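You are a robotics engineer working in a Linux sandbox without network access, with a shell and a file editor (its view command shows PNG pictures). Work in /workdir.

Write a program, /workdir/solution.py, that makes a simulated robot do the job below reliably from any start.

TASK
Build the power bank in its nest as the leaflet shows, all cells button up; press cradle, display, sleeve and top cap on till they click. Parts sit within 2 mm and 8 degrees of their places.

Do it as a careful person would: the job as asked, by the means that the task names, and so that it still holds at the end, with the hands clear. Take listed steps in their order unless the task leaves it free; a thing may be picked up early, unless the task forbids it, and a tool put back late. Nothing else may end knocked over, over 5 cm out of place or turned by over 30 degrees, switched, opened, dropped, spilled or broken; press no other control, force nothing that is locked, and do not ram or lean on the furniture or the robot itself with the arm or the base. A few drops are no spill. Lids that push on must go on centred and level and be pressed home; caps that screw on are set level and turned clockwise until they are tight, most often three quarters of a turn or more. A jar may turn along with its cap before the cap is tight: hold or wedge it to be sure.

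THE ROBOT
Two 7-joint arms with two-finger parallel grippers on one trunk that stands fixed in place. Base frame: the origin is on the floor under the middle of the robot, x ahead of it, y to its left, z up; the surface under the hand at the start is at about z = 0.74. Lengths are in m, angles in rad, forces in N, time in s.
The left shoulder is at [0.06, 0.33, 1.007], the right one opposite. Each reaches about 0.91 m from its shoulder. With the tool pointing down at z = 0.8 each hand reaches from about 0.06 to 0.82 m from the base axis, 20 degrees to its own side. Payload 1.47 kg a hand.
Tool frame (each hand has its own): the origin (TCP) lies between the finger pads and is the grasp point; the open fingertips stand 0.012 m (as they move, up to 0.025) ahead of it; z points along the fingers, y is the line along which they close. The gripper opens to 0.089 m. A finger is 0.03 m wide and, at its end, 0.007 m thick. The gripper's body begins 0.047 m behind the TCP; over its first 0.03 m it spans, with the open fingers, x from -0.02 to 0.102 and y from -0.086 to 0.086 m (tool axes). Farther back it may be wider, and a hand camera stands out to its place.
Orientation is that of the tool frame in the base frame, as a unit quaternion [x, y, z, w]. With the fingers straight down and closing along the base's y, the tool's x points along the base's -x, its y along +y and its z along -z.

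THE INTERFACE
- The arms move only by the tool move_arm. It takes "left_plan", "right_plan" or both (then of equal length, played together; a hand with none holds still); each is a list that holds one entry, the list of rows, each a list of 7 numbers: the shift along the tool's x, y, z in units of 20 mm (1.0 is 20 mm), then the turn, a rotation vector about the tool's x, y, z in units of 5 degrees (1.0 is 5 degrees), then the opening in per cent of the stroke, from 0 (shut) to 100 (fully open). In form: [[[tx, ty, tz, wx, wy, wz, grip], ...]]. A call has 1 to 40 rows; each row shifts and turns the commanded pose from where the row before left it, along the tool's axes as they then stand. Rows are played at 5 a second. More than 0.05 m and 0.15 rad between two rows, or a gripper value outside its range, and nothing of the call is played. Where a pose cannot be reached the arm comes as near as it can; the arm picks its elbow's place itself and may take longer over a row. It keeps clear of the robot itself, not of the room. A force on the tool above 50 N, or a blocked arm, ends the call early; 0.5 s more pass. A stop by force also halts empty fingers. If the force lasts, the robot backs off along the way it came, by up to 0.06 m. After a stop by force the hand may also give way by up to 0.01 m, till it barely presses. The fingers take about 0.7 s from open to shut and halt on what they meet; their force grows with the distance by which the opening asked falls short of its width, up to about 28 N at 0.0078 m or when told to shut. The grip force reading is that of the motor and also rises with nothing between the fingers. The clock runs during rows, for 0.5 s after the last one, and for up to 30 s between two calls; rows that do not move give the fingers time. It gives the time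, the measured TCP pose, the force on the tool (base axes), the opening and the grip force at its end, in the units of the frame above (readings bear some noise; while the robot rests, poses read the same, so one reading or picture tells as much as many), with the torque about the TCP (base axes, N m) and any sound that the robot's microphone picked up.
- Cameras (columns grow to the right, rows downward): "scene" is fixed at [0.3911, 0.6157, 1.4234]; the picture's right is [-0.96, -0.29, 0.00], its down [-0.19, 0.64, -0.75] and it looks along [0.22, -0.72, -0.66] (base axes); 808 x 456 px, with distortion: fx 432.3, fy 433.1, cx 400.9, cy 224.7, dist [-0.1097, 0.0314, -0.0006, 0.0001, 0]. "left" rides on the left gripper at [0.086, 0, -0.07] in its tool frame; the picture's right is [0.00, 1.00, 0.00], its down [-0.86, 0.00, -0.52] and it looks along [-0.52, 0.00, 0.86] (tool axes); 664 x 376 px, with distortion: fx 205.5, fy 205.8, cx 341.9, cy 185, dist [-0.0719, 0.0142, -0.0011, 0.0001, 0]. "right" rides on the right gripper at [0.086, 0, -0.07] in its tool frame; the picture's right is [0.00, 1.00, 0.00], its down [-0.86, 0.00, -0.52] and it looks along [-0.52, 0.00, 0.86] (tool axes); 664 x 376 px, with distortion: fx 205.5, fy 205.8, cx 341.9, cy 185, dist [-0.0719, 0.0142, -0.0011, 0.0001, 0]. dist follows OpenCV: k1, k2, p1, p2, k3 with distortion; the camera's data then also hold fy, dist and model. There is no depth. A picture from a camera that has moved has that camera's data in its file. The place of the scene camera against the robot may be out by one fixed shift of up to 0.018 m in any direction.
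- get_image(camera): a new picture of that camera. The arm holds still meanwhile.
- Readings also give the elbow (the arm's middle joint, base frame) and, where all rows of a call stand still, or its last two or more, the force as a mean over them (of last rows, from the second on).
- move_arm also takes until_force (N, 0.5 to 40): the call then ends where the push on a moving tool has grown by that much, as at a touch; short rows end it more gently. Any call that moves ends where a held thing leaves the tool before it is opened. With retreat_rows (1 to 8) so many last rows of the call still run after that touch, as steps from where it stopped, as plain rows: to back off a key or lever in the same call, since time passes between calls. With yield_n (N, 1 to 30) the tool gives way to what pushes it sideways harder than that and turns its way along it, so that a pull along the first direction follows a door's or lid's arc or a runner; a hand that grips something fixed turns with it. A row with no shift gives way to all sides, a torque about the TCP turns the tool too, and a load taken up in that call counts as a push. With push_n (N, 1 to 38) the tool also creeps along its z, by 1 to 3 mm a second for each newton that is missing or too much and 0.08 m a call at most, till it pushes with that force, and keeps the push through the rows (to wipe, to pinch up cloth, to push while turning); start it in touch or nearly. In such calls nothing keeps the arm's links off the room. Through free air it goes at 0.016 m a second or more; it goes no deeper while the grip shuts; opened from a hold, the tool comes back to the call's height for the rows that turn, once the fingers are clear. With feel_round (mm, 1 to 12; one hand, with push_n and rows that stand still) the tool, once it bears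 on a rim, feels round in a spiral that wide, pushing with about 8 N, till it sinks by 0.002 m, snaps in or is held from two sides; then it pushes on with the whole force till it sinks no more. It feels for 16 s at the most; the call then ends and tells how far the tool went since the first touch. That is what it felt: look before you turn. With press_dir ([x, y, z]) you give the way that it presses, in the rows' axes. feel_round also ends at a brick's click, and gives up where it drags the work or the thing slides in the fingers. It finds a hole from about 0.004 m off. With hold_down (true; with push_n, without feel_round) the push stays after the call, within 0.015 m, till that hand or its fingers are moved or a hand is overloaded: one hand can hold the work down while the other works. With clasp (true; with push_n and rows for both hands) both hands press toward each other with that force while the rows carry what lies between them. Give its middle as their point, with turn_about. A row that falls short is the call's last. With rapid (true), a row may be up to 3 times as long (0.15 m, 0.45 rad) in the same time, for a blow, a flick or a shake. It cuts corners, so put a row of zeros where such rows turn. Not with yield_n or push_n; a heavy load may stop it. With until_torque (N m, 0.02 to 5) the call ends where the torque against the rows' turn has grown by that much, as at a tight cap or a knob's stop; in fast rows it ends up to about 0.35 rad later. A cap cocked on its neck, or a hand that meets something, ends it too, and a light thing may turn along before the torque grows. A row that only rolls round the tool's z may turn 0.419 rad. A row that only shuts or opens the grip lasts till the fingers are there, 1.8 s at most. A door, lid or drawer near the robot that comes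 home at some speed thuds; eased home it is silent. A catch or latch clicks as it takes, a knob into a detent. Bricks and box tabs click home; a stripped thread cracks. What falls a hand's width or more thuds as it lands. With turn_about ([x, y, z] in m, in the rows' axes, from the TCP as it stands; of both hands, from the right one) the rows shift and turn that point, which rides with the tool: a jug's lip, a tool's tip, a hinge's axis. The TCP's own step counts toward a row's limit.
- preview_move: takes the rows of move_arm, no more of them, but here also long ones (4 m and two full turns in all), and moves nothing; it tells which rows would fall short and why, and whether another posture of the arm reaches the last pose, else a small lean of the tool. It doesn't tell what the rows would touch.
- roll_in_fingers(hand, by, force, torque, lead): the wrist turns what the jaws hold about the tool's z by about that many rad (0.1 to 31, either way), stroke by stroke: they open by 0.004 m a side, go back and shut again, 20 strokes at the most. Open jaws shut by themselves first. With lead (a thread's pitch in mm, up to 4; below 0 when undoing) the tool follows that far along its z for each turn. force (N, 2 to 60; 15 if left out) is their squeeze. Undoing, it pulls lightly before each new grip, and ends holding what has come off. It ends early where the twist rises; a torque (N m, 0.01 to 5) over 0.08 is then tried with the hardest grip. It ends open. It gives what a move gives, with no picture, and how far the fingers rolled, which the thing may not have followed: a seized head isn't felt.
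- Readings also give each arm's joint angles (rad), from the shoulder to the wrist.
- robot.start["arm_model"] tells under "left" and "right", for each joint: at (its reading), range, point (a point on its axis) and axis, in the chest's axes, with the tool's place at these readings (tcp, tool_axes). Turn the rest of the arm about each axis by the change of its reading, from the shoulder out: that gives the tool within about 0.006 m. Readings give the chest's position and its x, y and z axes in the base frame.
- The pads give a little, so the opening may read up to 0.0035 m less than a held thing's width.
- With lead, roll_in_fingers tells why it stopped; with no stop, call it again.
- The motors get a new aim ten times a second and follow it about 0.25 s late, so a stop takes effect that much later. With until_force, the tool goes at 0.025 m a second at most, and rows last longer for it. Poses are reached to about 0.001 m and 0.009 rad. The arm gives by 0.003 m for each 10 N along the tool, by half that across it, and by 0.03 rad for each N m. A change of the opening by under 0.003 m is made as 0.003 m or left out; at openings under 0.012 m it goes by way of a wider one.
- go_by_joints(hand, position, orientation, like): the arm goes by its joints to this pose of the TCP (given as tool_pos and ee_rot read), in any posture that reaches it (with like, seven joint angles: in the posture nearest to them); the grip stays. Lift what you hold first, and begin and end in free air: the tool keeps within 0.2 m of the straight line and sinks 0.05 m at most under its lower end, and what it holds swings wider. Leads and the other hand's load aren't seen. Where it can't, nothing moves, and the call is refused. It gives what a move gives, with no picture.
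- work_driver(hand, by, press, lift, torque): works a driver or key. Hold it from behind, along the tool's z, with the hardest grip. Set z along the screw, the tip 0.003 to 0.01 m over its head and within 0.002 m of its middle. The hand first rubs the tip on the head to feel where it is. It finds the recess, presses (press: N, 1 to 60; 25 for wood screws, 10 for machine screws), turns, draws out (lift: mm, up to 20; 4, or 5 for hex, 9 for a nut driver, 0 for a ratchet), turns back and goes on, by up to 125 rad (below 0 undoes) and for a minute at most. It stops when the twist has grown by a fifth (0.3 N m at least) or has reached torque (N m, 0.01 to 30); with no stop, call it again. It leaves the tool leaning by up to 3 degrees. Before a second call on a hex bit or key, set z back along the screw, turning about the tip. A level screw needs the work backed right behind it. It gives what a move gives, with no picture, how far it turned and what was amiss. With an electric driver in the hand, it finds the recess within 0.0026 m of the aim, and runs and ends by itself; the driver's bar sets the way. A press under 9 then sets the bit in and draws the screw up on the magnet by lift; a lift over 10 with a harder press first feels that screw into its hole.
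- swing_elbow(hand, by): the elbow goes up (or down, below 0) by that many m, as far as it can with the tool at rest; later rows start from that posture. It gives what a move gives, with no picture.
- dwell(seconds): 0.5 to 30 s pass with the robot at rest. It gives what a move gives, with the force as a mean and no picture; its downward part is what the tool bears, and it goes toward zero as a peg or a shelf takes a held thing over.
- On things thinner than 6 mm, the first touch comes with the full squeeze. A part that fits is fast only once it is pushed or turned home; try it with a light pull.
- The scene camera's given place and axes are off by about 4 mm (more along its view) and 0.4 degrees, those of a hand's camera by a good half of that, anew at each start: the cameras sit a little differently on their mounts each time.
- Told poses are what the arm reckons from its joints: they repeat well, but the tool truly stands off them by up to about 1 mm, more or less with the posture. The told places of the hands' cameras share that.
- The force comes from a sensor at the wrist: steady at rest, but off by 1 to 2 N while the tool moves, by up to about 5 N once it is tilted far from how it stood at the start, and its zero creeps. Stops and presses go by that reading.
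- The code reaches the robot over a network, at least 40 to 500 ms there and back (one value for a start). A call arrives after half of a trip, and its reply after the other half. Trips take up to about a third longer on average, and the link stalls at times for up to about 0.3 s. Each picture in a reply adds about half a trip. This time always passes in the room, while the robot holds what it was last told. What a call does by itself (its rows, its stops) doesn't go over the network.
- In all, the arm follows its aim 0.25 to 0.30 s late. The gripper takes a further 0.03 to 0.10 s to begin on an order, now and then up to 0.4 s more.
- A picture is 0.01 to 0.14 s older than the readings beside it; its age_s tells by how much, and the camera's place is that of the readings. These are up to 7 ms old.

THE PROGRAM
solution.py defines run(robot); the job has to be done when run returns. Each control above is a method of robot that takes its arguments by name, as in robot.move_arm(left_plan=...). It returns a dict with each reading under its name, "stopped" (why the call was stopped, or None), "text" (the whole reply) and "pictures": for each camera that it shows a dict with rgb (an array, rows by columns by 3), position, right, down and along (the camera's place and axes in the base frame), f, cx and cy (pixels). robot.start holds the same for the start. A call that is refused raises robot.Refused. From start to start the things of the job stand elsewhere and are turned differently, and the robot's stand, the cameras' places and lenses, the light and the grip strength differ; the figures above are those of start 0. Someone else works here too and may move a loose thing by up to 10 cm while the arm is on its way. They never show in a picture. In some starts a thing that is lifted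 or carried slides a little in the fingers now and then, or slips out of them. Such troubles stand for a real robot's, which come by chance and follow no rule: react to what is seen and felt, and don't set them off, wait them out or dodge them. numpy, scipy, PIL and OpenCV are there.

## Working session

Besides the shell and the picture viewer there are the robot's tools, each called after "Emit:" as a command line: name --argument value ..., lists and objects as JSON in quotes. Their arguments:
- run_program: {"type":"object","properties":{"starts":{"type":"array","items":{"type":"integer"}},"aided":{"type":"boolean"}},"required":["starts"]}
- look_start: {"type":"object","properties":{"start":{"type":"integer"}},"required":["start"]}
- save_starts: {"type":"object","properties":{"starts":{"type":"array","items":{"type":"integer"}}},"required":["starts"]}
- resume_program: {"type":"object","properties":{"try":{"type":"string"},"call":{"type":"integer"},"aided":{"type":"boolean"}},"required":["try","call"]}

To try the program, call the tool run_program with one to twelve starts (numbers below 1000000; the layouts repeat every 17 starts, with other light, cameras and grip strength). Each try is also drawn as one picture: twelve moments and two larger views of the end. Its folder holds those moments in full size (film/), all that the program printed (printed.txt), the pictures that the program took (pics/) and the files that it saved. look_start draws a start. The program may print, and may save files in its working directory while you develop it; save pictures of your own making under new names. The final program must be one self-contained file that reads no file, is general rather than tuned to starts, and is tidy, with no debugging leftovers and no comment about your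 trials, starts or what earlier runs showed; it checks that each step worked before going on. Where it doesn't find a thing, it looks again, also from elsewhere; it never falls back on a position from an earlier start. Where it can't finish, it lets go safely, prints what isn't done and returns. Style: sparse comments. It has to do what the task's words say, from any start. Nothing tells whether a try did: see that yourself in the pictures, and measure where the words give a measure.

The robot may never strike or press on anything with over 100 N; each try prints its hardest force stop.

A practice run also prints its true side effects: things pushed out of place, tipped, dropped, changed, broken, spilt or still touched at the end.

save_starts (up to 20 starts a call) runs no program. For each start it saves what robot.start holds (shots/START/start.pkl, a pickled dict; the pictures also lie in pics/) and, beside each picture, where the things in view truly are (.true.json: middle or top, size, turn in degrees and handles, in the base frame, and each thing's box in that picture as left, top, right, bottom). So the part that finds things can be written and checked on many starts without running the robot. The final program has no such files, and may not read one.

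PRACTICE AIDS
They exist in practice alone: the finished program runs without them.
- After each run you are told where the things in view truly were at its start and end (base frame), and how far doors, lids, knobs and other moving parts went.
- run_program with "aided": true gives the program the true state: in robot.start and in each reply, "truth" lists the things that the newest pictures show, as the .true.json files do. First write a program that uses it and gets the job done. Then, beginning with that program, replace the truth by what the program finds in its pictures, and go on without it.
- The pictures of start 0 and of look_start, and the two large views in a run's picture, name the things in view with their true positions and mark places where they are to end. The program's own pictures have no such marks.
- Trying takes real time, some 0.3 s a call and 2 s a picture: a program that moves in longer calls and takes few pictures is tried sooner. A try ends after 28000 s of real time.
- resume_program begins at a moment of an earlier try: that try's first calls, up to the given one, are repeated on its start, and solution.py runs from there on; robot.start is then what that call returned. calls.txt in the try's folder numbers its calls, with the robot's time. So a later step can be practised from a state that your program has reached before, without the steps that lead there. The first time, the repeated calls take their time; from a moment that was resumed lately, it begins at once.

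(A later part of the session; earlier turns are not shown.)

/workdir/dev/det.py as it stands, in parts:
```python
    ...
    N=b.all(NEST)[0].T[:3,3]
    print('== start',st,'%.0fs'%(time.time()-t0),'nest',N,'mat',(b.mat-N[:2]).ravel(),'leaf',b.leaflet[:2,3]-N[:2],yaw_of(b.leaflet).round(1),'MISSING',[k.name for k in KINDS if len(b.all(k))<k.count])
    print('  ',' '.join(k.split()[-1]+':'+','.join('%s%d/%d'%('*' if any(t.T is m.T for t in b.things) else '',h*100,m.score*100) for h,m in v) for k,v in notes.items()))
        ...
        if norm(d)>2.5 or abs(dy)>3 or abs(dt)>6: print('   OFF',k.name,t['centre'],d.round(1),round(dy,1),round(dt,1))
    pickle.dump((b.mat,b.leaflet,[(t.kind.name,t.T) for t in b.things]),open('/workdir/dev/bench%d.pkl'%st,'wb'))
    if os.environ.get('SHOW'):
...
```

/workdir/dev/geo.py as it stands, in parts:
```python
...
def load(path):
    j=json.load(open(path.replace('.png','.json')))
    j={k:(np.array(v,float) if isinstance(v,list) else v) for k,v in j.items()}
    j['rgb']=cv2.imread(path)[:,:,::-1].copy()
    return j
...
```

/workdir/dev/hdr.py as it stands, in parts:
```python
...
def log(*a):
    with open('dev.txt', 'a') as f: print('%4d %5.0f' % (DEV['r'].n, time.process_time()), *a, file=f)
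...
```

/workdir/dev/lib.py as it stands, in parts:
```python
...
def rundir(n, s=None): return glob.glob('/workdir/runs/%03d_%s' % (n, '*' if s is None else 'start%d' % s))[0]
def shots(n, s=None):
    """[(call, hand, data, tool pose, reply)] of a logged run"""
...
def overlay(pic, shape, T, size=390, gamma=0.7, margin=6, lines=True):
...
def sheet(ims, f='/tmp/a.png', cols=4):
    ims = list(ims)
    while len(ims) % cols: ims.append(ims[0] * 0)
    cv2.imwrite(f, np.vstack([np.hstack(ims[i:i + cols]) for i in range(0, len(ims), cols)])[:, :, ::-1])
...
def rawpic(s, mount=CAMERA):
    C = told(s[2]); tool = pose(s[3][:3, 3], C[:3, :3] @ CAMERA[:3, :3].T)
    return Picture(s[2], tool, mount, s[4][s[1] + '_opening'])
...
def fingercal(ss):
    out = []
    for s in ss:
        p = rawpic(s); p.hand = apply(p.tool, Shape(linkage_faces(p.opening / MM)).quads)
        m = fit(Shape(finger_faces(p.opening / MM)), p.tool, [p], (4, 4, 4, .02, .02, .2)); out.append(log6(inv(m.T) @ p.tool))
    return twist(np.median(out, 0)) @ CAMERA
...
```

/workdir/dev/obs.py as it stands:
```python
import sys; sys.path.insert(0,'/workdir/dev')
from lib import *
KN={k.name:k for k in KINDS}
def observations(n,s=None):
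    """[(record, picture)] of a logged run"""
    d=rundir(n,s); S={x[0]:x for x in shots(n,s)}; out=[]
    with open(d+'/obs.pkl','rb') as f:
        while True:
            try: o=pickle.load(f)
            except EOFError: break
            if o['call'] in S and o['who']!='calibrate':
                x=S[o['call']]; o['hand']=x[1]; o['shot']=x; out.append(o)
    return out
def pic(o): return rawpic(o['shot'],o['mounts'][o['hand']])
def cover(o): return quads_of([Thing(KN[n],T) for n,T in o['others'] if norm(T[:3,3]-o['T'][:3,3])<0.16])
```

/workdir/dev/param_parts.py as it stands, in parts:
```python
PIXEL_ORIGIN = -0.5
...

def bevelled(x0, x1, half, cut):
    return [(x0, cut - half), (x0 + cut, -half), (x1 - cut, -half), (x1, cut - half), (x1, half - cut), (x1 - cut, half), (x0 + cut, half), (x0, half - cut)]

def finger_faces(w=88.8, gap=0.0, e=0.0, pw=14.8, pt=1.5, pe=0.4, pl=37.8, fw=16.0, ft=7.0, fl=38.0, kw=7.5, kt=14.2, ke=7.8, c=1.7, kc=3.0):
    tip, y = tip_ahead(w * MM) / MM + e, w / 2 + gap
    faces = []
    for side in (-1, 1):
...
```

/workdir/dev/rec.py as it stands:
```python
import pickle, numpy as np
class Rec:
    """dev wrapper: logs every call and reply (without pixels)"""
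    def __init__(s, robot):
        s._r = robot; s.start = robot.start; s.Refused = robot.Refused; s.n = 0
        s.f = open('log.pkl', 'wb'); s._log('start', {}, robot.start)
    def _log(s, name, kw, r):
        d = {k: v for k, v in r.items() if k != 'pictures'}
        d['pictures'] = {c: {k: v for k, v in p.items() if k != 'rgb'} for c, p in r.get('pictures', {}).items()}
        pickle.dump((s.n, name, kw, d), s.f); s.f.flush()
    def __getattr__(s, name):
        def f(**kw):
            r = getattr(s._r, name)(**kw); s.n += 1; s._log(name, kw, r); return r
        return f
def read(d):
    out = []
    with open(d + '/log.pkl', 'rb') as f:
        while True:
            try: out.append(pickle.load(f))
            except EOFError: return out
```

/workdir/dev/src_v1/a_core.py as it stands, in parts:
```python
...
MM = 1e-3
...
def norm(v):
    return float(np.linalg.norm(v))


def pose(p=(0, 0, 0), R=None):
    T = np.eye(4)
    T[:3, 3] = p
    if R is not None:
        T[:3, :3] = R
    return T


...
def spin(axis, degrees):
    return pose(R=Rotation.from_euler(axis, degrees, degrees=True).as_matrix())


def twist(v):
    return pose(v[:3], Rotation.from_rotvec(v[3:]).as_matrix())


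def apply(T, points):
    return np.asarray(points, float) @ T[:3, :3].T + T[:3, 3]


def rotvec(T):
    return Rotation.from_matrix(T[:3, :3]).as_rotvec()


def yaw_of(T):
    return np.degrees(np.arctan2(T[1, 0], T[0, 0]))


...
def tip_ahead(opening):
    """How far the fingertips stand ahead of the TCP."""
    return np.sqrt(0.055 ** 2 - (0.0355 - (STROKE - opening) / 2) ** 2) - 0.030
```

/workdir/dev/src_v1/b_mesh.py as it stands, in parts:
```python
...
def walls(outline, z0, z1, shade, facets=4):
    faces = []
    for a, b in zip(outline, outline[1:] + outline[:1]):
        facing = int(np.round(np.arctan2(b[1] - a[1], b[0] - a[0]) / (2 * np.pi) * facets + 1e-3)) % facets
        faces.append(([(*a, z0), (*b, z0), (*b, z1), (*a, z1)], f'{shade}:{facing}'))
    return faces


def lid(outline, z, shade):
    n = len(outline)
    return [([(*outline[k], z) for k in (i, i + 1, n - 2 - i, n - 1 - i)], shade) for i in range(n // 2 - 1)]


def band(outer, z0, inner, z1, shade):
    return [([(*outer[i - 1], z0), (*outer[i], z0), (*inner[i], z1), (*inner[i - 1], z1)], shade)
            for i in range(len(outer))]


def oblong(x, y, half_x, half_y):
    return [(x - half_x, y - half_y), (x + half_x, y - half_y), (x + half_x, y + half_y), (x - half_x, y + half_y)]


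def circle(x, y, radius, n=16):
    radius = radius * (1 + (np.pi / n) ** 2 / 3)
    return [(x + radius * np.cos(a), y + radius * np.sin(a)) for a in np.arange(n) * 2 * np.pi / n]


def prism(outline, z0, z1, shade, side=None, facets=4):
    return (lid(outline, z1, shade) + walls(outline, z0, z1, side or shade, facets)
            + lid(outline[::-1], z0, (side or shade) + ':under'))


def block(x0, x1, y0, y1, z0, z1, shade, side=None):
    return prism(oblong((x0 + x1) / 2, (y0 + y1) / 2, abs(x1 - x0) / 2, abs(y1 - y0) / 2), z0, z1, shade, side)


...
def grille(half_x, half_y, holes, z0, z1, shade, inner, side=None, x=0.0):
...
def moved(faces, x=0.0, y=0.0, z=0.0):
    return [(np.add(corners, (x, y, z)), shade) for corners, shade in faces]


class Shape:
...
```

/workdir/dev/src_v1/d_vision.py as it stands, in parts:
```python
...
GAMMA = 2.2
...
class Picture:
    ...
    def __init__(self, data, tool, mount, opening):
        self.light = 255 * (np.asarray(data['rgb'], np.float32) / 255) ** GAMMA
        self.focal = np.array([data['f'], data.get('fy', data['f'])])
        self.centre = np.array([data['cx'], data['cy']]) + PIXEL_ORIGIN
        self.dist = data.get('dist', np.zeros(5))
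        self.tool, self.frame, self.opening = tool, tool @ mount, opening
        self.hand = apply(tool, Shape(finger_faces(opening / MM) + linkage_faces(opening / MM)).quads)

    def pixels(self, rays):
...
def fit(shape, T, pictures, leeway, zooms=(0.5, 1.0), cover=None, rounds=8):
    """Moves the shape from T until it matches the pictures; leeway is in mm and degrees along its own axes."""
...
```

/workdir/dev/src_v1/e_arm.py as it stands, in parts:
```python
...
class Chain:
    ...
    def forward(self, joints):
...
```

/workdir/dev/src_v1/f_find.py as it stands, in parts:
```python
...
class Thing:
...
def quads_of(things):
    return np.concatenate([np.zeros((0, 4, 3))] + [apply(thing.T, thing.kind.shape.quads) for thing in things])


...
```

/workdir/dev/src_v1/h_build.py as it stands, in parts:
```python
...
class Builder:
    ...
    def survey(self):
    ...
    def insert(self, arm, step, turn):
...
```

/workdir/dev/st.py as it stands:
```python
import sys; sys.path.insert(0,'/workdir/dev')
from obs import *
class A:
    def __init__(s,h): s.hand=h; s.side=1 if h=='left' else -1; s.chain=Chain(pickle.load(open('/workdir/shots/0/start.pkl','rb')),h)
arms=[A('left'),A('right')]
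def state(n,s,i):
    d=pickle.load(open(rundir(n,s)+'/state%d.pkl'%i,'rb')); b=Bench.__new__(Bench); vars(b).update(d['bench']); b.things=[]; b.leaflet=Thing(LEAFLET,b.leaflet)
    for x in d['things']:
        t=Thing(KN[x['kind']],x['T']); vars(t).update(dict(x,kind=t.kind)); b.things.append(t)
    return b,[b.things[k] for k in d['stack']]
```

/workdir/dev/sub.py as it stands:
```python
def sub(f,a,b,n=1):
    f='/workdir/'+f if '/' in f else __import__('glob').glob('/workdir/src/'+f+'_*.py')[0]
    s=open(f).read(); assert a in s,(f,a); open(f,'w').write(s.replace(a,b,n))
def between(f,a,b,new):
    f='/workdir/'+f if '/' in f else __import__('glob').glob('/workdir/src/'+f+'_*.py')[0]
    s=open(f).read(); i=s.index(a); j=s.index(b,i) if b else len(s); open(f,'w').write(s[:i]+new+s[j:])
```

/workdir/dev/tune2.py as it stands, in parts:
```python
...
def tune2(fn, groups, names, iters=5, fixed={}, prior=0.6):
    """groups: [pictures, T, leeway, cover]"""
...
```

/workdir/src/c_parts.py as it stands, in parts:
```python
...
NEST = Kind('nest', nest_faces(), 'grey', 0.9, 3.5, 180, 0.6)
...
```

View /tmp/leaf2.png

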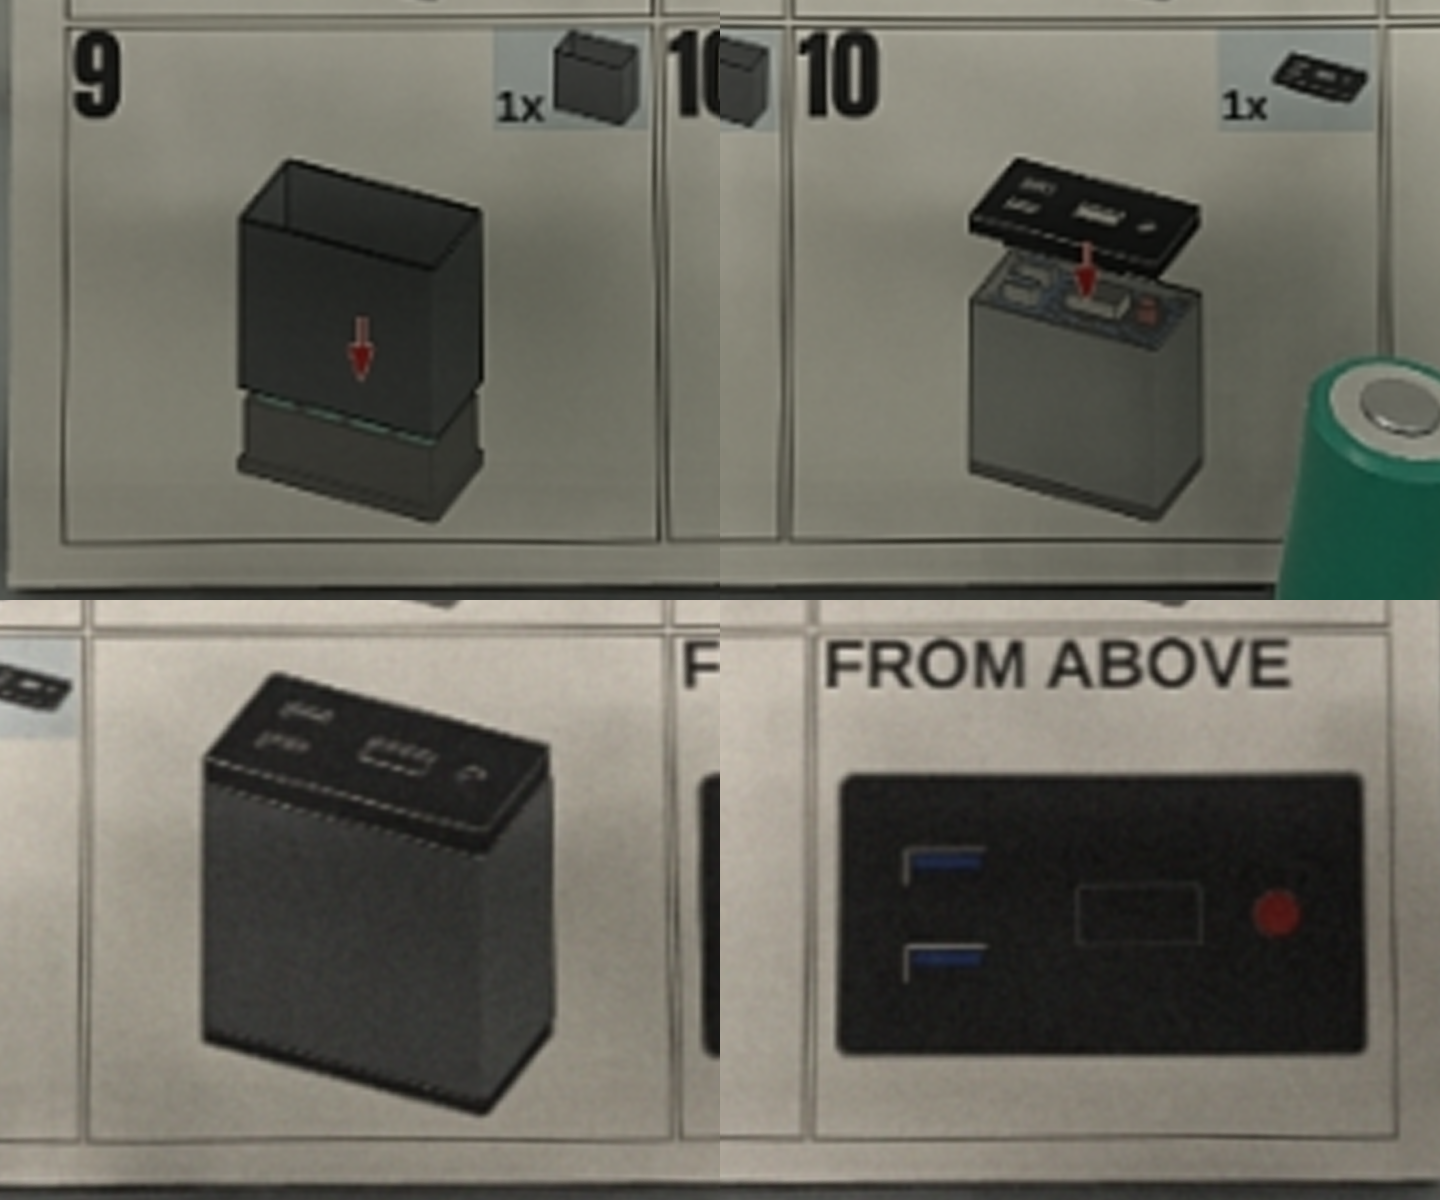

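```bash
cd /workdir; cat > /tmp/t.py <<'E'
import sys; sys.path.insert(0,'/workdir/dev')
from tune2 import *
G=[];GB=[];ims=[]
for n,s in ((11,0),(11,1),(11,5),(11,6)):
    st=pickle.load(open(rundir(n,s)+'/state0.pkl','rb')); M=dict(left=st['arms'][0]['mount'],right=st['arms'][1]['mount'])
    S=shots(n,s)[8:12]; T=st['things'][0]['T']
    cov=quads_of([Thing(KN[t['kind']],t['T']) for t in st['things'][1:] if norm(t['T'][:3,3]-T[:3,3])<.2])
    for i in (0,2):
        ps=[rawpic(x,M[x[1]]) for x in S[i:i+2]]
        G.append([ps,T,(2,2,2,0,0,2),cov])
    if s in(0,5): ims+=[overlay(p,NEST.shape,fit(NEST.shape,T,ps,(2,2,2,0,0,2)).T,lines=l,size=480) for p in ps[:1] for l in (False,True)]
sheet(ims,cols=2)
t=time.time()
tune2(nest_faces,G[::2]+G[1:2],['L','W','t','bl','bw','H','cl','cw','ch','ax','ay'],iters=3); print(time.time()-t)
E
python3 /tmp/t.py
```

```text
nest_faces score [0.83 0.84 0.85 0.84 0.85] last step 0.05 
   L=61.60(0.02), W=41.73(0.02), t=3.55(0.31), bl=43.89(0.02), bw=23.63(0.01), H=9.55(0.31), cl=49.86(0.08), cw=29.54(0.07), ch=8.31(0.32), ax=30.26(0.05), ay=9.74(0.08)
   dz [ 0.39  0.44  0.55 -2.   -0.18]
13.66471815109253
```

View /tmp/a.png

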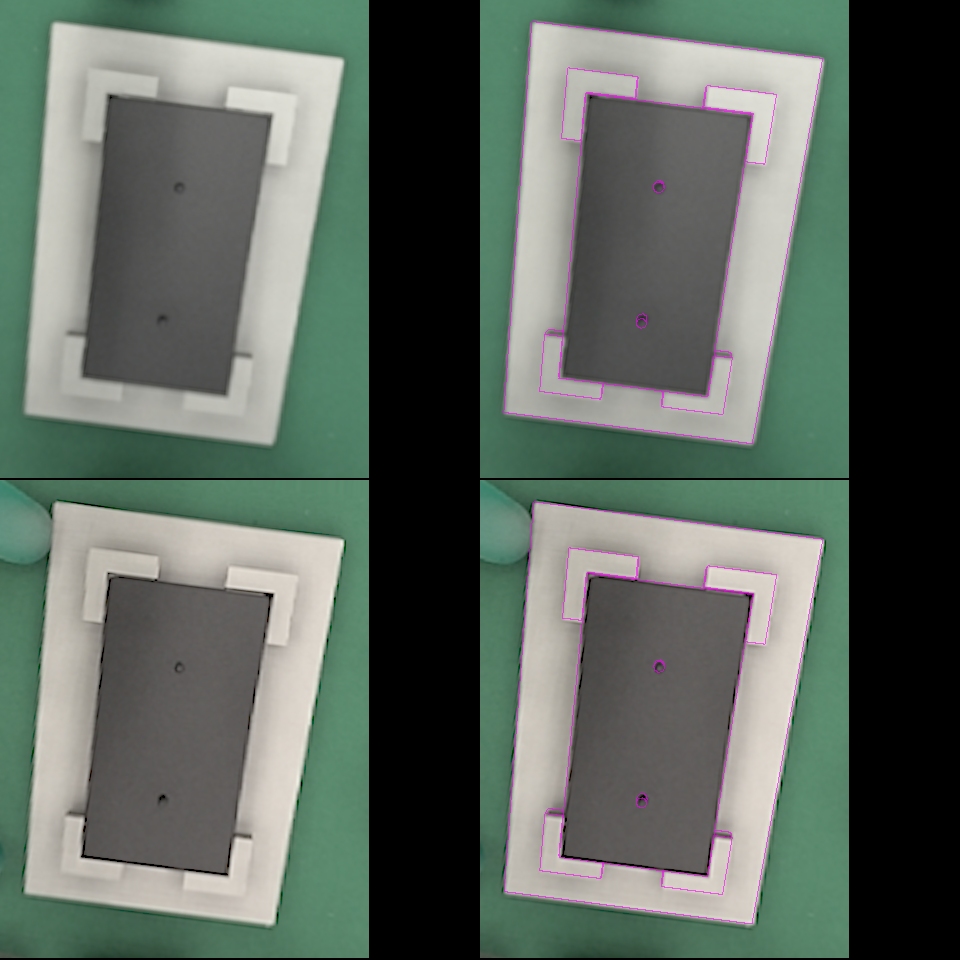

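```bash
cd /workdir; cat > /tmp/t.py <<'E'
import sys,glob; sys.path.insert(0,'/workdir/dev')
from rec import read
L=read('/workdir/runs/013_start5')
for c,n,kw,r in L:
    if n=='move_arm' and (c in(378,380,381,402,404,405,478,481,483,484,529,531,532) or 541<=c<=546):
        h='left' if 'left_plan' in kw else 'right'; print(c,r['t'],r[h+'_tool_pos'],r[h+'_contact_force'],r[h+'_ft_torque'], r['text'].split('\n')[0][:0], [l for l in r['text'].split('\n') if not l.startswith(('t:','left','right','chest'))])
print([r['text'] for c,n,kw,r in L if c==484][0])
E
python3 /tmp/t.py | cut -c1-420
```

```text
378 515.4 [0.5701, 0.0143, 0.8592] [0.4, -0.3, 0.9] [0.05, 0.05, -0.03]  []
380 518.1 [0.5699, 0.014, 0.8535] [0.4, -0.3, 0.8] [0.06, 0.04, -0.03]  []
381 519.4 [0.57, 0.014, 0.8535] [0.3, -0.1, 0.8] [0.03, 0.06, -0.04]  ["stopped in row 3 (left hand): the force on the tool changed by as much as was asked; the commanded pose now lies on the row's line, as far along as the tool got"]
402 544.5 [0.5698, 0.009, 0.8649] [0.2, -0.5, 0.6] [0.09, 0.05, -0.03]  []
404 546.7 [0.5701, 0.0087, 0.8631] [0.6, -0.3, 1.3] [0.07, 0.1, -0.03]  ["stopped in row 7 (left hand): the force on the tool changed by as much as was asked; the commanded pose now lies on the row's line, as far along as the tool got"]
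405 564.0 [0.5695, 0.0096, 0.8629] [0.4, -1.0, 4.6] [0.06, 0.07, -0.03]  ['the left tool went since the first touch: [-0.0007, 0.0008, 0.0]']
481 680.3 [0.5706, 0.0153, 0.9224] [-0.4, -0.3, -0.1] [0.05, -0.04, 0.01]  []
483 683.0 [0.5702, 0.0158, 0.9201] [-0.8, -0.9, 1.0] [0.07, -0.06, 0.0]  ["stopped in row 8 (right hand): the force on the tool changed by as much as was asked; the commanded pose now lies on the row's line, as far along as the tool got"]
484 700.2 [0.5698, 0.0163, 0.9197] [-0.6, -1.1, 4.0] [-0.07, -0.08, 0.0]  ['the right tool went since the first touch: [-0.0006, 0.0006, -0.0002]']
529 757.7 [0.5703, 0.0145, 0.8693] [0.2, -0.2, 0.0] [0.06, 0.02, -0.02]  []
531 760.1 [0.5704, 0.0146, 0.8672] [0.2, -0.3, 0.8] [0.08, 0.03, -0.03]  ["stopped in row 7 (left hand): the force on the tool changed by as much as was asked; the commanded pose now lies on the row's line, as far along as the tool got"]
532 777.3 [0.5689, 0.0138, 0.8668] [0.7, 0.0, 3.2] [0.14, -0.07, -0.02]  ['the left tool went since the first touch: [-0.0018, -0.0007, -0.0001]']
541 786.5 [0.5683, 0.0145, 0.8774] [0.0, 0.0, 0.3] [0.03, 0.01, -0.02]  []
542 787.5 [0.5683, 0.0145, 0.8775] [0.2, -0.2, 0.4] [0.07, 0.03, -0.02]  []
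543 789.5 [0.5683, 0.0145, 0.8742] [0.0, -0.1, 1.0] [0.07, 0.02, -0.03]  ["stopped in row 7 (left hand): the force on the tool changed by as much as was asked; the commanded pose now lies on the row's line, as far along as the tool got"]
544 790.5 [0.5692, 0.0139, 0.8742] [-0.4, 0.3, 4.5] [0.1, 0.02, -0.02]  []
545 791.6 [0.57, 0.0144, 0.8739] [-0.6, 0.2, 8.0] [0.2, 0.05, -0.01]  []
546 792.7 [0.5701, 0.0144, 0.8737] [-0.9, 0.3, 10.6] [0.24, 0.05, -0.01]  []
t: 700.2
left_tool_pos: [0.3297, 0.3304, 1.0]
left_ee_rot: [0.766, -0.643, 0.001, 0.0]
left_contact_force: [-0.2, 0.2, 0.3]
left_mean force: [-0.1, -0.14, -0.05]
left_ft_torque: [-0.01, -0.03, -0.03]
left_opening: 0.0128
left_grip_force: 0.0
left_joint angles: [0.024, -0.735, -0.021, 2.564, -0.012, 1.311, -1.384]
left_elbow: [-0.097, 0.335, 1.2599]
right_tool_pos: [0.5698, 0.0163, 0.9197]
right_ee_rot: [0.702, 0.712, 0.0, 0.001]
right_contact_force: [-0.6, -1.1, 4.0]
right_mean force: [-0.73, -0.91, 3.64]
right_ft_torque: [-0.07, -0.08, 0.0]
right_opening: 0.0469
right_grip_force: 27.6
right_joint angles: [0.55, 0.538, 0.065, 1.443, -0.038, 1.161, -0.965]
right_elbow: [0.2251, -0.225, 1.2319]
right joints allow a turn about the tool's z of: [4.363, -2.269]
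the right tool went since the first touch: [-0.0006, 0.0006, -0.0002]
chest position: [-0.0, 0.0001, 1.0072]
chest axes: [[1.0, 0.0, 0.0001], [0.0, 1.0, 0.0], [-0.0001, 0.0, 1.0]]
```

```bash
cd /workdir; cat > dev/compl.py <<'E'
import sys; sys.path.insert(0,'/workdir/dev')
from st import *
from scipy.optimize import nnls
CH={a.hand:a.chain for a in arms}
def TT(r,h): return pose(r[h+'_tool_pos'],Rotation.from_quat(r[h+'_ee_rot']).as_matrix())
A=[];B=[];tags=[]
for d in sorted(sum((glob.glob('/workdir/runs/'+p) for p in sys.argv[1:]),[])):
    if not os.path.exists(d+'/log.pkl'): continue
    ref=None
    for c,n,kw,r in read(d):
        if n!='move_arm': continue
        h='left' if 'left_plan' in kw else 'right'; W=np.r_[r[h+'_contact_force'],r[h+'_ft_torque']]
        if W[2]<2.5 or r['stopped'] or 'push_n' in kw:
            ref=(TT(r,h),W) if W[2]<2.5 else None; continue
        if ref is None: continue
        aim=ref[0]
        for row in kw[h+'_plan'][0]: aim=aim@twist(np.r_[np.array(row[:3])*.02,np.radians(5)*np.array(row[3:6])])
        ref=(aim,ref[1]); T=TT(r,h); now,pts,ax=CH[h].forward(np.array(r[h+'_joint angles']))
        J=np.vstack([np.cross(ax,now[:3,3]-pts).T,ax.T]); tau=J.T@(W-ref[1])
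        e=np.r_[T[:3,3]-aim[:3,3],rotvec(T@inv(aim))]; w=np.array([1,1,1,.2,.2,.2])/MM
        A.append(J*tau*w[:,None]); B.append(e*w); tags.append((d[-10:],c,h,(W-ref[1]).round(1)))
A=np.array(A);B=np.array(B); x,res=nnls(A.reshape(-1,7),B.ravel()); print(len(A),'compliance mrad/Nm',x*1e3,'rms',res/np.sqrt(B.size))
for i in range(len(A)):
    if i==len(A)-1 or tags[i+1][1]!=tags[i][1]+1: print(*tags[i],B[i].round(1),(A[i]@x).round(1))
E
python3 dev/compl.py '00[89]*' '01*'
```

```text
83 compliance mrad/Nm [ 0.     2.071  1.321  0.    12.321  5.25  12.389] rms 1.1456876326886867
010_start2 110 left [-1.3  1.   7.6  0.   0.1 -0. ] [ 0.9 -0.6  4.4 -0.3 -1.4 -0.5] [ 1.6 -1.   5.2 -0.9 -1.6 -0. ]
011_start0 96 left [-5.   3.5 23.3  0.   0.1  0. ] [ 3.6 -2.7 19.  -1.7 -2.8 -0. ] [ 5.1 -3.5 19.8 -3.2 -5.2 -0. ]
011_start1 96 left [-5.4  4.2 22.3  0.1  0.2  0. ] [ 4.1 -2.3 15.9 -1.1 -2.8  0.6] [ 4.3 -2.  14.6 -2.2 -4.3 -0.1]
011_start1 397 left [-1.8  2.9 11.9 -0.1  0.  -0. ] [ 1.5 -0.1  8.1 -0.6 -0.8 -0.2] [ 2.4 -0.2  8.5 -1.1 -2.8 -0.1]
011_start1 410 left [-0.8  0.8 10.9  0.1  0.   0. ] [ 1.6 -1.3  7.8 -0.5 -1.7  0.6] [ 2.3 -1.1  8.2 -1.4 -2.8 -0.1]
011_start1 422 left [-3.5  2.6 39.1  0.1  0.2 -0. ] [ 7.3 -3.6 31.5 -3.  -6.5  0.3] [  8.1  -4.8  29.6  -5.6 -10.1  -0.2]
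011_start1 424 left [-0.4  0.1  3.5 -0.   0.   0. ] [ 1.1 -0.2  2.6 -0.  -0.  -0.8] [ 0.6 -0.6  2.6 -0.6 -0.8  0.1]
011_start5 97 left [-4.6  3.6 25.5  0.1  0.2  0. ] [ 4.3 -2.3 18.9 -1.7 -3.4  0.3] [ 5.5 -3.1 17.4 -2.8 -5.6 -0.2]
011_start6 97 left [-6.   3.9 30.6  0.1  0.1 -0. ] [ 5.8 -3.5 22.  -1.7 -4.   0. ] [ 6.7 -3.  19.1 -2.6 -6.8 -0.3]
013_start5 420 left [-1.8  1.8 11.8 -0.   0.1  0. ] [ 2.  -1.2 10.3 -0.6 -1.1 -0. ] [ 2.1 -1.   8.5 -1.5 -2.7  0. ]
013_start5 501 right [-3.6 -4.6 13.7  0.2 -0.   0.1] [ 3.  -0.4  9.3  2.2 -2.3 -0. ] [ 2.5  0.3  9.6  1.  -2.9  0.5]
013_start5 509 right [-3.9 -3.9  9.5 -0.1  0.2  0. ] [ 0.7  0.1  5.9 -0.   0.  -0. ] [ 0.9 -0.2  5.5  0.2 -1.1  0.1]
013_start5 554 left [-2.9  1.8 39.2  0.6  0.   0. ] [ 7.7 -4.9 31.8 -0.8 -7.1  0. ] [  8.1  -4.1  29.3  -5.1 -10.5  -0.6]
```

```bash
cd /workdir; cp src/c_parts.py dev/param_parts2.py; cat > src/c_parts.py <<'E'


# ---------------------------------------------------------------- the parts, in mm

PITCH = 20.4
SITES = [((i - 1.5) * PITCH, (j - 0.5) * PITCH) for i in range(4) for j in range(2)]
CORNERS = list(itertools.product((-1, 1), repeat=2))


def base_faces():
    faces = prism(oblong(0, 0, 43.8, 23.5), 3.5, 9.8, 'base')
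    for x in (-PITCH, PITCH):
        faces += prism(circle(x, 0, 1.5, 8), 9.8, 12.5, 'pin', facets=1)
    return faces


def nest_faces():
    faces = prism(oblong(0, 0, 61.6, 41.7), 0, 3.5, 'nest') + base_faces()
    for i, j in CORNERS:
        faces += block(i * 44.2, i * 49.9, j * 9.8, j * 29.6, 3.5, 8.3, 'stop')
        faces += block(i * 30.3, i * 44.2, j * 23.9, j * 29.6, 3.5, 8.3, 'stop')
    return faces


def rack_faces():
    tube = grille(14.8, 14.8, [(0, 0, 10, 10)], 0, 20.1, 'rack', 'well')
    return [face for i in range(4) for j in range(2) for face in moved(tube, (i - 1.5) * 41.5, (j - 0.5) * 45.5)]


def plate_faces():
    faces = prism(oblong(0, 0, 39.5, 19.2), 0, 1.55, 'plate')
    for x, y in SITES:
        faces += prism(circle(x, y, 4.37), 1.55, 3.5, 'pad', facets=1)
    for x in (-PITCH, PITCH):
        faces += lid(circle(x, 0, 1.7, 10), 1.57, 'eye')
    return faces


def cradle_faces():
    return grille(41.45, 21.1, [(x, y, 9.56, 9.56) for x, y in SITES], 0, 28, 'cradle', 'pocket')


def cell_faces():
    side, end = circle(0, 0, 9, 20), circle(0, 0, 8.4, 20)
    return (lid(end[::-1], 0, 'foot') + band(end, 0, side, 0.5, 'wrap') + band(side, 0.5, side, 63.7, 'wrap')
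            + band(side, 63.7, end, 64.2, 'shoulder') + lid(end, 64.2, 'shoulder')
            + lid(circle(0, 0, 7.1, 20), 64.22, 'ring') + prism(circle(0, 0, 3.6, 12), 64.2, 65.3, 'pole', facets=1))


def spacer_faces():
    faces = grille(41.3, 20.9, [(x, y, 9.7, 9.7) for x, y in SITES], 0, 8, 'rib', 'bay', 'spacer')
    faces += grille(41.3, 20.9, [(0, y, 39.8, 5.7) for y in (-PITCH / 2, PITCH / 2)], 8, 10.4, 'spacer', 'spacer')
    for i, j in CORNERS:
        faces += block(i * 39.3, i * 41.3, j * 12, j * 20.9, 10.4, 19.7, 'spacer')
        faces += block(i * 32.5, i * 39.3, j * 18.75, j * 20.9, 10.4, 19.7, 'spacer')
        faces += block(i * 33.5, i * 39.3, j * 16.1, j * 18.75, 10.4, 16.7, 'ledge')
    return faces


def bar_faces():
    return prism(oblong(0, 0, 39, 4.95), 0, 1.15, 'bar') + prism(oblong(0, 0, 6.9, 1.1), 1.15, 7.6, 'bar')


def board_faces():
    faces = prism(oblong(0, 0, 38.7, 18.35), 0, 1.6, 'border') + lid(oblong(0, 0, 38.2, 17.85), 1.62, 'board')
    for y in (-8, 8):
        faces += prism(oblong(-26, y, 7.05, 3.35), 1.6, 11.8, 'port') + lid(oblong(-26, y, 6.55, 2.85), 11.82, 'mouth')
    for x, half_x, half_y in ((6, 12.35, 7.3), (28.9, 4.87, 4.87)):
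        faces += grille(half_x + 1.15, half_y + 1.15, [(0, 0, half_x, half_y)], 1.6, 4.1, 'socket', 'socket', x=x)
    return faces


def display_faces():
    faces = prism(oblong(0, 0, 12, 6.9), 0, 9.5, 'screen', 'case')
    for i, j in CORNERS:
        faces += band(circle(i * 3.5, j * 2, 2.75, 10), 9.52, circle(i * 3.5, j * 2, 1.4, 10), 9.52, 'digit')
    return faces


def button_faces():
    return prism(circle(0, 0, 4.25), 0, 10.1, 'button', facets=1)


def sleeve_faces():
    return grille(43.65, 23.2, [(0, 0, 42.15, 21.7)], 0, 82, 'rim', 'lining', 'sleeve')


def cap_faces():
    holes = [(-26.2, -7.85, 6.5, 2.8), (-26.2, 7.85, 6.5, 2.8), (6.2, 0, 9.9, 4.75), (29.2, 0, 3.6, 3.6)]
    outline, hole = oblong(0, 0, 43.55, 23.3), circle(29.2, 0, 3.6)
    faces = grille(43.55, 23.3, holes, 11.3, 12.95, 'cap', 'window') + walls(outline, 4, 11.3, 'cap')
    faces += band(circle(29.2, 0, 5.4), 12.95, hole, 12.95, 'cap') + walls(hole[::-1], 11.3, 12.95, 'window')
    faces += grille(41.95, 21.7, [(0, 0, 40.75, 20.5)], 0, 11.3, 'lip', 'lip')
    faces += band(oblong(0, 0, 41.95, 21.7), 4, outline, 4, 'lip') + lid(oblong(-26.2, 0, 6.5, 2.2), 12.97, 'print')
    for i, hole in enumerate(holes):
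        faces += lid(oblong(*hole), 11.3, f'view{i}')
    return faces


def finger_faces(opening):
    tip, y = tip_ahead(opening) / MM - 0.9, opening / 2 / MM
    layers = ((bevelled(tip - 37.7, tip - 0.3, 14.7, 1.7), 0, 1.5), (bevelled(tip - 38, tip, 16.1, 1.7), 1.5, 6.9),
              (bevelled(tip - 48, tip - 7.8, 7.8, 3), 6.9, 14))
    return [(np.roll(corners, -1, 1), shade) for side in (-1, 1) for outline, y0, y1 in layers
            for corners, shade in prism(outline, *sorted((side * (y + y0), side * (y + y1))), 'finger')]


def linkage_faces(opening):
    tip, y = tip_ahead(opening) / MM, opening / 2 / MM
    link = [(y + 4, tip - 38), (y + 1, tip - 46), (13, -76), (50, -76), (y + 42, tip - 64), (y + 17, tip - 38)]
    return block(-22, 22, -48, 48, -90, -47, 'body') + [
        (np.roll(corners, 1, 1), shade) for side in (-1, 1)
        for corners, shade in prism([(side * a, b) for a, b in link[::side]], -15, 15.5, 'link')]


def leaflet_faces():
    return [(apply(spin('y', 28), corners), shade) for corners, shade in block(0, 2, -225, 225, 0, 300, 'page')]


UPRIGHT, FLIPPED = [np.eye(4)], [spin('x', 180)]
ON_SIDE, ON_END = [spin('x', 90), spin('x', -90)], [spin('y', 90), spin('y', -90)]
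TUMBLES = (UPRIGHT, ON_SIDE, FLIPPED, ON_END)


class Kind:
    """A sort of thing. `tone` covers `share` of it from above, its outline is sharpest `level` mm up, `period` is
    the turn that leaves it looking the same and `good` the score that tells it from others."""

    def __init__(self, name, faces, tone='', share=1, level=0, period=180, good=1, rests=(UPRIGHT,), count=1):
        self.name, self.shape, self.tone, self.share = name, Shape(faces), tone, share
        self.level, self.period, self.good, self.rests, self.count = level * MM, period, good, rests, count
        self.size = self.shape.high - self.shape.low

    def turned(self, T, turn):
        return T @ pose(self.shape.middle) @ turn @ pose(-self.shape.middle)


BASE, LEAFLET = Kind('base', base_faces()), Kind('leaflet', leaflet_faces())
NEST = Kind('nest', nest_faces(), 'grey', 0.9, 3.5, 180, 0.6)
RACK = Kind('rack', rack_faces(), 'pink', 0.4, 20, 180, 0.6)
PLATE = Kind('contact plate', plate_faces(), 'pale', 0.7, 7, 180, 0.55)
CRADLE = Kind('cradle', cradle_faces(), 'black', 0.75, 28, 180, 0.5, TUMBLES)
CELL = Kind('cell', cell_faces(), 'teal', 0.9, 9, 0, 0.45, count=8)
SPACER = Kind('spacer', spacer_faces(), 'pale', 0.5, 10, 180, 0.6, TUMBLES)
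BAR = Kind('contact bar', bar_faces(), 'warm', 0.8, 7, 180, 0.55, count=2)
BOARD = Kind('charging board', board_faces(), 'blue', 0.7, 7, 360, 0.4)
DISPLAY = Kind('display', display_faces(), 'dim', 0.8, 10, 180, 0.35, TUMBLES)
BUTTON = Kind('button', button_faces(), 'red', 0.6, 8, 0, 0.5, (UPRIGHT, ON_SIDE[:1]))
SLEEVE = Kind('sleeve', sleeve_faces(), 'grey', 0.9, 82, 180, 0.5, (ON_SIDE[:1], UPRIGHT, ON_END[:1]))
CAP = Kind('top cap', cap_faces(), 'dark', 0.8, 13, 360, 0.45, TUMBLES[:3])
KINDS = (NEST, RACK, CELL, BOARD, BAR, BUTTON, SPACER, PLATE, CRADLE, SLEEVE, CAP, DISPLAY)
E
cat > /tmp/e.py <<'E'
import sys; sys.path.insert(0,'/workdir/dev')
from sub import *
sub('b','def circle(x, y','''def bevelled(x0, x1, half, cut):
    near = [(x0, cut - half), (x0 + cut, -half), (x1 - cut, -half), (x1, cut - half)]
    return near + [(x, -y) for x, y in near[::-1]]


def circle(x, y''')
sub('d',"+ PIXEL_ORIGIN","- 0.5")
sub('d',"finger_faces(opening / MM) + linkage_faces(opening / MM)","finger_faces(opening) + linkage_faces(opening)")
sub('dev/lib.py',"linkage_faces(p.opening / MM)","linkage_faces(p.opening)")
sub('dev/lib.py',"finger_faces(p.opening / MM)","finger_faces(p.opening)")
sub('dev/det.py',"b.leaflet[:2,3]-N[:2],yaw_of(b.leaflet)","b.leaflet.T[:2,3]-N[:2],yaw_of(b.leaflet.T)")
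sub('dev/det.py',"(b.mat,b.leaflet,","(b.mat,b.leaflet.T,")
E
python3 /tmp/e.py; cd dev; (python3 det.py 0 1 2 3 4 5 6 7 8 > /tmp/d0.txt 2>&1 &  python3 det.py 9 10 11 12 13 14 15 16 > /tmp/d1.txt 2>&1; wait); cat /tmp/d0.txt /tmp/d1.txt | cut -c1-420
```

```text
Traceback (most recent call last):
  File "/workdir/dev/det.py", line 2, in <module>
    from lib import *
  File "/workdir/dev/lib.py", line 3, in <module>
    for _f in sorted(glob.glob('/workdir/src/*.py')): exec(compile(open(_f).read(), _f, 'exec'))
                                                      ~~~~^^^^^^^^^^^^^^^^^^^^^^^^^^^^^^^^^^^^^^
  File "/workdir/src/h_build.py", line 10, in <module>
    *[Step(CELL, CRADLE, (x, y, 2.8), 25, 15, False) for x, y in sites()],
                                                                 ^^^^^
NameError: name 'sites' is not defined. Did you mean: 'iter'?
Traceback (most recent call last):
  File "/workdir/dev/det.py", line 2, in <module>
    from lib import *
  File "/workdir/dev/lib.py", line 3, in <module>
    for _f in sorted(glob.glob('/workdir/src/*.py')): exec(compile(open(_f).read(), _f, 'exec'))
                                                      ~~~~^^^^^^^^^^^^^^^^^^^^^^^^^^^^^^^^^^^^^^
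  File "/workdir/src/h_build.py", line 10, in <module>
    *[Step(CELL, CRADLE, (x, y, 2.8), 25, 15, False) for x, y in sites()],
                                                                 ^^^^^
NameError: name 'sites' is not defined. Did you mean: 'iter'?
```

```bash
cd /workdir; sed -i 's/in sites()/in SITES/' src/h_build.py; cat > /tmp/e.py <<'E'
import sys; sys.path.insert(0,'/workdir/dev')
from sub import *
between('d','class Match:','def fit(','''class Match:
    """A shape's pose in some pictures, with the share of their edges that it explains."""

    def __init__(self, shape, T, results):
        self.shape, self.T, self.results = shape, T, results
        self.score = 1 - sum(r['left'] for r in results) / sum(r['whole'] for r in results) if results else 0.0
        self.area = sum(r['area'].sum() for r in results)
        # Only a cell's button end is grey.
        self.score -= 0.08 * (self.greyness('ring', 1) < 0.7 or self.greyness('foot', 0) > 0.7)

    def colour(self, shade):
        picked = np.array([name == shade for name in self.shape.shades])
        area = sum(r['area'][picked].sum() for r in self.results)
        return sum(r['area'][picked] @ r['colours'][picked] for r in self.results) / area if area > 15 else None

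    def greyness(self, shade, unseen):
        colour = self.colour(shade)
        return unseen if colour is None else colour.min() / (colour.max() + 1)


''')
E
python3 /tmp/e.py; cd dev; (python3 det.py 0 1 2 3 4 5 6 7 8 > /tmp/d0.txt 2>&1 &  python3 det.py 9 10 11 12 13 14 15 16 > /tmp/d1.txt 2>&1; wait); cat /tmp/d0.txt /tmp/d1.txt | sed -E 's/nest \[[^]]*\] mat \[[^]]*\]//' | cut -c1-400
```

```text
== start 0 26s  leaf [ 0.176 -0.128] 0.0 MISSING []
   nest:*138/80 rack:*88/74 cell:*86/65,*83/65,*88/69,*87/61,*81/68,*77/66,*70/66,*55/74 board:*127/53 bar:*131/78,*129/77 button:*99/67 spacer:133/44,*88/80 plate:*128/76 cradle:*111/74 sleeve:*94/70 cap:*123/63 display:*66/72,59/41,55/37,54/35
== start 1 24s  leaf [ 0.193 -0.001] 0.0 MISSING []
   nest:*129/84 rack:*87/74 cell:*84/68,*85/65,*85/70,*83/75,*85/70,*78/72,*80/67,*63/61 board:*129/56 bar:*55/82,*34/82 button:*97/68 spacer:133/46,*85/80 plate:*131/76 cradle:*114/76 sleeve:*122/72 cap:*115/67 display:*73/66,56/43,54/48
== start 2 22s  leaf [ 0.198 -0.004] 0.0 MISSING []
   nest:*130/81 rack:*86/72 cell:*87/70,*88/70,*85/66,*85/68,*86/70,*83/75,*81/75,*85/62 board:*124/46 bar:*135/83,*132/83 button:*96/70 spacer:134/39,*86/76 plate:*131/76 cradle:*96/63 sleeve:*93/72 cap:*118/74 display:*84/63
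== start 3 22s  leaf [0.194 0.011] 0.0 MISSING []
   nest:*132/82 rack:*88/77 cell:*88/71,*89/65,*85/70,*88/67,*83/70,*82/65,*78/73,*89/45 board:*124/59 bar:*129/83,*85/82 button:*99/73 spacer:135/47,*83/80 plate:*130/74 cradle:*116/73 sleeve:*87/76 cap:*125/55 display:*85/68
== start 4 29s  leaf [ 0.176 -0.131] 0.0 MISSING ['cell']
   nest:*141/82 rack:*87/73 cell:*89/67,*88/67,83/39,*80/63,83/39,*88/65,83/39,*73/57,83/39,*65/66,83/39,82/26,*69/63,83/39,82/26,79/34,73/23 board:*120/54 bar:*135/74,*131/75 button:*97/74 spacer:129/45,*99/74 plate:*127/72 cradle:*105/77 sleeve:*112/72 cap:*102/73 display:*94/56,67/30
   OFF cell [0.761, -0.001, 0.778] [ 13.7 -92.9  -0.3] 0 0.1
== start 5 22s  leaf [ 0.194 -0.001] 0.0 MISSING []
   nest:*124/81 rack:*86/78 cell:*89/71,*87/68,*87/70,*85/68,*86/67,*86/72,*80/74,*63/74 board:*125/55 bar:*136/81,*135/84 button:*99/77 spacer:134/38,*91/78 plate:*131/77 cradle:*95/63 sleeve:*86/78 cap:*125/65 display:*96/53
== start 6 22s  leaf [ 0.188 -0.043] -0.5 MISSING []
   nest:*137/79 rack:*85/73 cell:*85/66,*84/69,*86/68,*86/77,*84/66,*82/77,*82/63,*79/68 board:*124/56 bar:*131/84,*128/81 button:*99/72 spacer:131/43,*77/78 plate:*125/75 cradle:*92/71 sleeve:*81/75 cap:*130/67 display:*112/63
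== start 7 22s  leaf [ 0.194 -0.003] 0.0 MISSING []
   nest:*130/82 rack:*81/67 cell:*86/64,*88/62,*86/62,*83/61,*85/68,*80/67,*79/76,*79/64 board:*124/55 bar:*136/78,*136/76 button:*77/61,73/53 spacer:133/47,*86/72 plate:*128/75 cradle:*116/64 sleeve:*82/68 cap:116/0,*116/65 display:*66/64,60/52,56/48,55/47,54/48
   OFF spacer [0.613, 0.215, 0.756] [-0.1  2.6 -0.4] -0.1 0.3
   OFF charging board [0.6, 0.32, 0.76] [ 0.1  2.8 -0.4] -0.1 0.0
   OFF button [0.617, 0.107, 0.751] [-0.2  3.  -0.4] 0 0.0
   OFF cradle [0.696, 0.073, 0.76] [-0.7  2.1 -1.4] -0.0 0.2
== start 8 24s  leaf [0.174 0.123] 0.0 MISSING []
   nest:*124/74 rack:*77/73 cell:*85/62,*89/68,*87/66,*88/66,*83/68,*77/66,*66/68,44/32,*49/65 board:*120/51 bar:*133/76,*126/82 button:*87/65 spacer:131/44,*95/72 plate:*125/75 cradle:*113/62 sleeve:*88/73 cap:*114/60 display:*94/57,60/46,60/48
   OFF contact plate [0.545, 0.095, 0.755] [-0.4  1.1  2.3] -0.2 0.2
   OFF cell [0.786, -0.137, 0.778] [-0.2  2.2  1.1] 0 0.2
   OFF cell [0.789, -0.183, 0.778] [-0.5  2.2  1. ] 0 0.7
   OFF cell [0.644, -0.201, 0.778] [-0.5  2.4  0.6] 0 0.2
   OFF cell [0.709, -0.096, 0.778] [-0.2  2.5  1.5] 0 0.1
   OFF spacer [0.738, 0.039, 0.756] [-0.8  2.7  0.5] -0.2 0.5
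   OFF button [0.646, -0.103, 0.751] [0.  3.  0.3] 0 0.0
== start 9 24s  leaf [ 0.194 -0.039] -1.0 MISSING []
   nest:*135/84 rack:*83/77 cell:*86/70,*81/76,*82/75,*81/79,*84/68,*77/73,*75/79,*72/76 board:*129/52 bar:*136/83,*132/84 button:*97/77 spacer:133/42,*93/82 plate:*130/76 cradle:*100/78,90/59 sleeve:*125/79 cap:*124/72 display:*79/68
== start 10 25s  leaf [0.194 0.001] 0.0 MISSING []
   nest:*136/83 rack:*84/72 cell:*94/63,*84/67,*84/65,*82/72,*79/69,*65/64,*57/77,*59/74 board:*128/51 bar:*132/82,*24/81 button:*92/71 spacer:134/41,*90/79 plate:*131/74 cradle:*100/74,95/63 sleeve:*94/70 cap:128/0,*118/65 display:*70/64,54/33
   OFF display [0.597, 0.354, 0.751] [-1.2 -0.7 -1.2] 3.4 4.4
== start 11 24s  leaf [ 0.193 -0.005] -0.5 MISSING []
   nest:*134/80 rack:*87/68 cell:*88/69,*88/72,*83/72,*82/70,*82/70,*81/69,*83/64,*69/69 board:*125/48 bar:*136/81,*96/78 button:*88/63 spacer:132/47,*94/78 plate:*130/71 cradle:*97/73,90/59 sleeve:*84/77 cap:*124/68 display:*110/58
== start 12 22s  leaf [ 0.194 -0.001] 0.0 MISSING []
   nest:*130/82 rack:*89/78 cell:*87/66,*83/70,*82/70,*87/69,*82/66,*93/56,*76/76,*79/69 board:*123/49 bar:*136/86,*136/85 button:*98/74 spacer:133/46,*91/75 plate:*132/77 cradle:*89/61,79/58 sleeve:*68/73 cap:123/0,*117/68 display:*104/61
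== start 13 21s  leaf [0.196 0.   ] 0.0 MISSING []
   nest:*139/82 rack:*86/77 cell:*92/69,*86/68,*83/77,*83/69,*87/64,*81/73,*78/68,*64/78 board:*119/53 bar:*133/82,*131/83 button:*98/69 spacer:130/41,*97/81 plate:*124/80 cradle:*113/73 sleeve:*83/66 cap:*121/67 display:*106/50,64/66,60/34
   OFF sleeve [0.457, -0.186, 0.767] [-3.4  2.3 -4.5] 89.6 2.4
== start 14 30s  leaf [0.193 0.001] 0.0 MISSING ['cell']
   nest:*114/79 rack:*88/70 cell:*87/66,*83/66,*89/46,*81/74,*74/60,*56/70,*67/65,55/43,54/43,48/40,28/38 board:*123/48 bar:*135/78,*131/78 button:*90/71 spacer:134/45,69/49,62/46,57/45,57/40,87/41,*83/60,80/40,79/62,74/48 plate:*130/74 cradle:*89/66,75/59 sleeve:*89/66 cap:*123/60 display:*77/59,62/51,60/52,58/53,56/35
   OFF cell [0.7, -0.343, 0.778] [0.5 1.1 0.3] 0 179.9
   OFF cell [0.718, -0.104, 0.778] [ 7.3 53.5  0.6] 0 0.1
   OFF spacer [0.634, -0.055, 0.756] [-101.    22.    10.1] 1.2 89.9
== start 15 23s  leaf [ 0.195 -0.001] 0.0 MISSING []
   nest:*125/80 rack:*84/75 cell:*80/71,*82/70,*83/66,*81/75,*80/72,*84/69,*81/76,*75/74 board:*128/53 bar:*134/81,*100/80 button:*100/62 spacer:133/43,*91/80 plate:*133/76 cradle:*89/74,82/58 sleeve:*88/68 cap:*112/68,108/0 display:*105/45,63/20,53/45
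== start 16 22s  leaf [0.201 0.001] 0.0 MISSING []
   nest:*126/79 rack:*87/78 cell:*82/64,*85/59,*84/72,*87/66,*79/63,*80/55,*78/72,*72/76 board:*122/54 bar:*135/85,*134/83 button:*98/63 spacer:130/39,*91/72 plate:*125/80 cradle:*110/63 sleeve:*95/69 cap:*119/51,110/0,74/46 display:*79/68,62/56,60/42
   OFF cell [0.746, 0.195, 0.778] [-1.   2.2  0.8] 0 4.3
```

```bash
cd /workdir/dev; cat > top.py <<'E'
import sys; sys.path.insert(0,'/workdir/dev')
from obs import *
def draw(p,things,gamma=.8):
    im=(255*(p.light.clip(0,255)/255)**(gamma/GAMMA)).astype(np.uint8).copy()
    for t in things:
        r=apply(inv(p.frame)@t.T,t.kind.shape.corners)
        for i,j in itertools.combinations(range(8),2):
            if bin(i^j).count('1')==1:
                q=np.linspace(r[i],r[j],30); q=q[q[:,2]>.03]; u=p.pixels(q[None])[0] if len(q) else []
                u=[x for x in u if x[0]!=-9]
                if len(u)>1: cv2.polylines(im,[np.int32(np.array(u)*16)],False,(255,0,255),1,cv2.LINE_AA,4)
    return im
if __name__=='__main__':
    ims=[]
    for a in sys.argv[1:]:
        st,ks=a.split(':'); ps,tr=survey(int(st)); mat,lf,th=pickle.load(open('/workdir/dev/bench%s.pkl'%st,'rb'))
        ims+=[draw(ps[int(k)],[Thing(KN[n],T) for n,T in th]+[Thing(LEAFLET,lf)]) for k in ks]
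    sheet(ims,cols=2)
E
python3 top.py 4:26 14:2367
```

```text
(no output)
```

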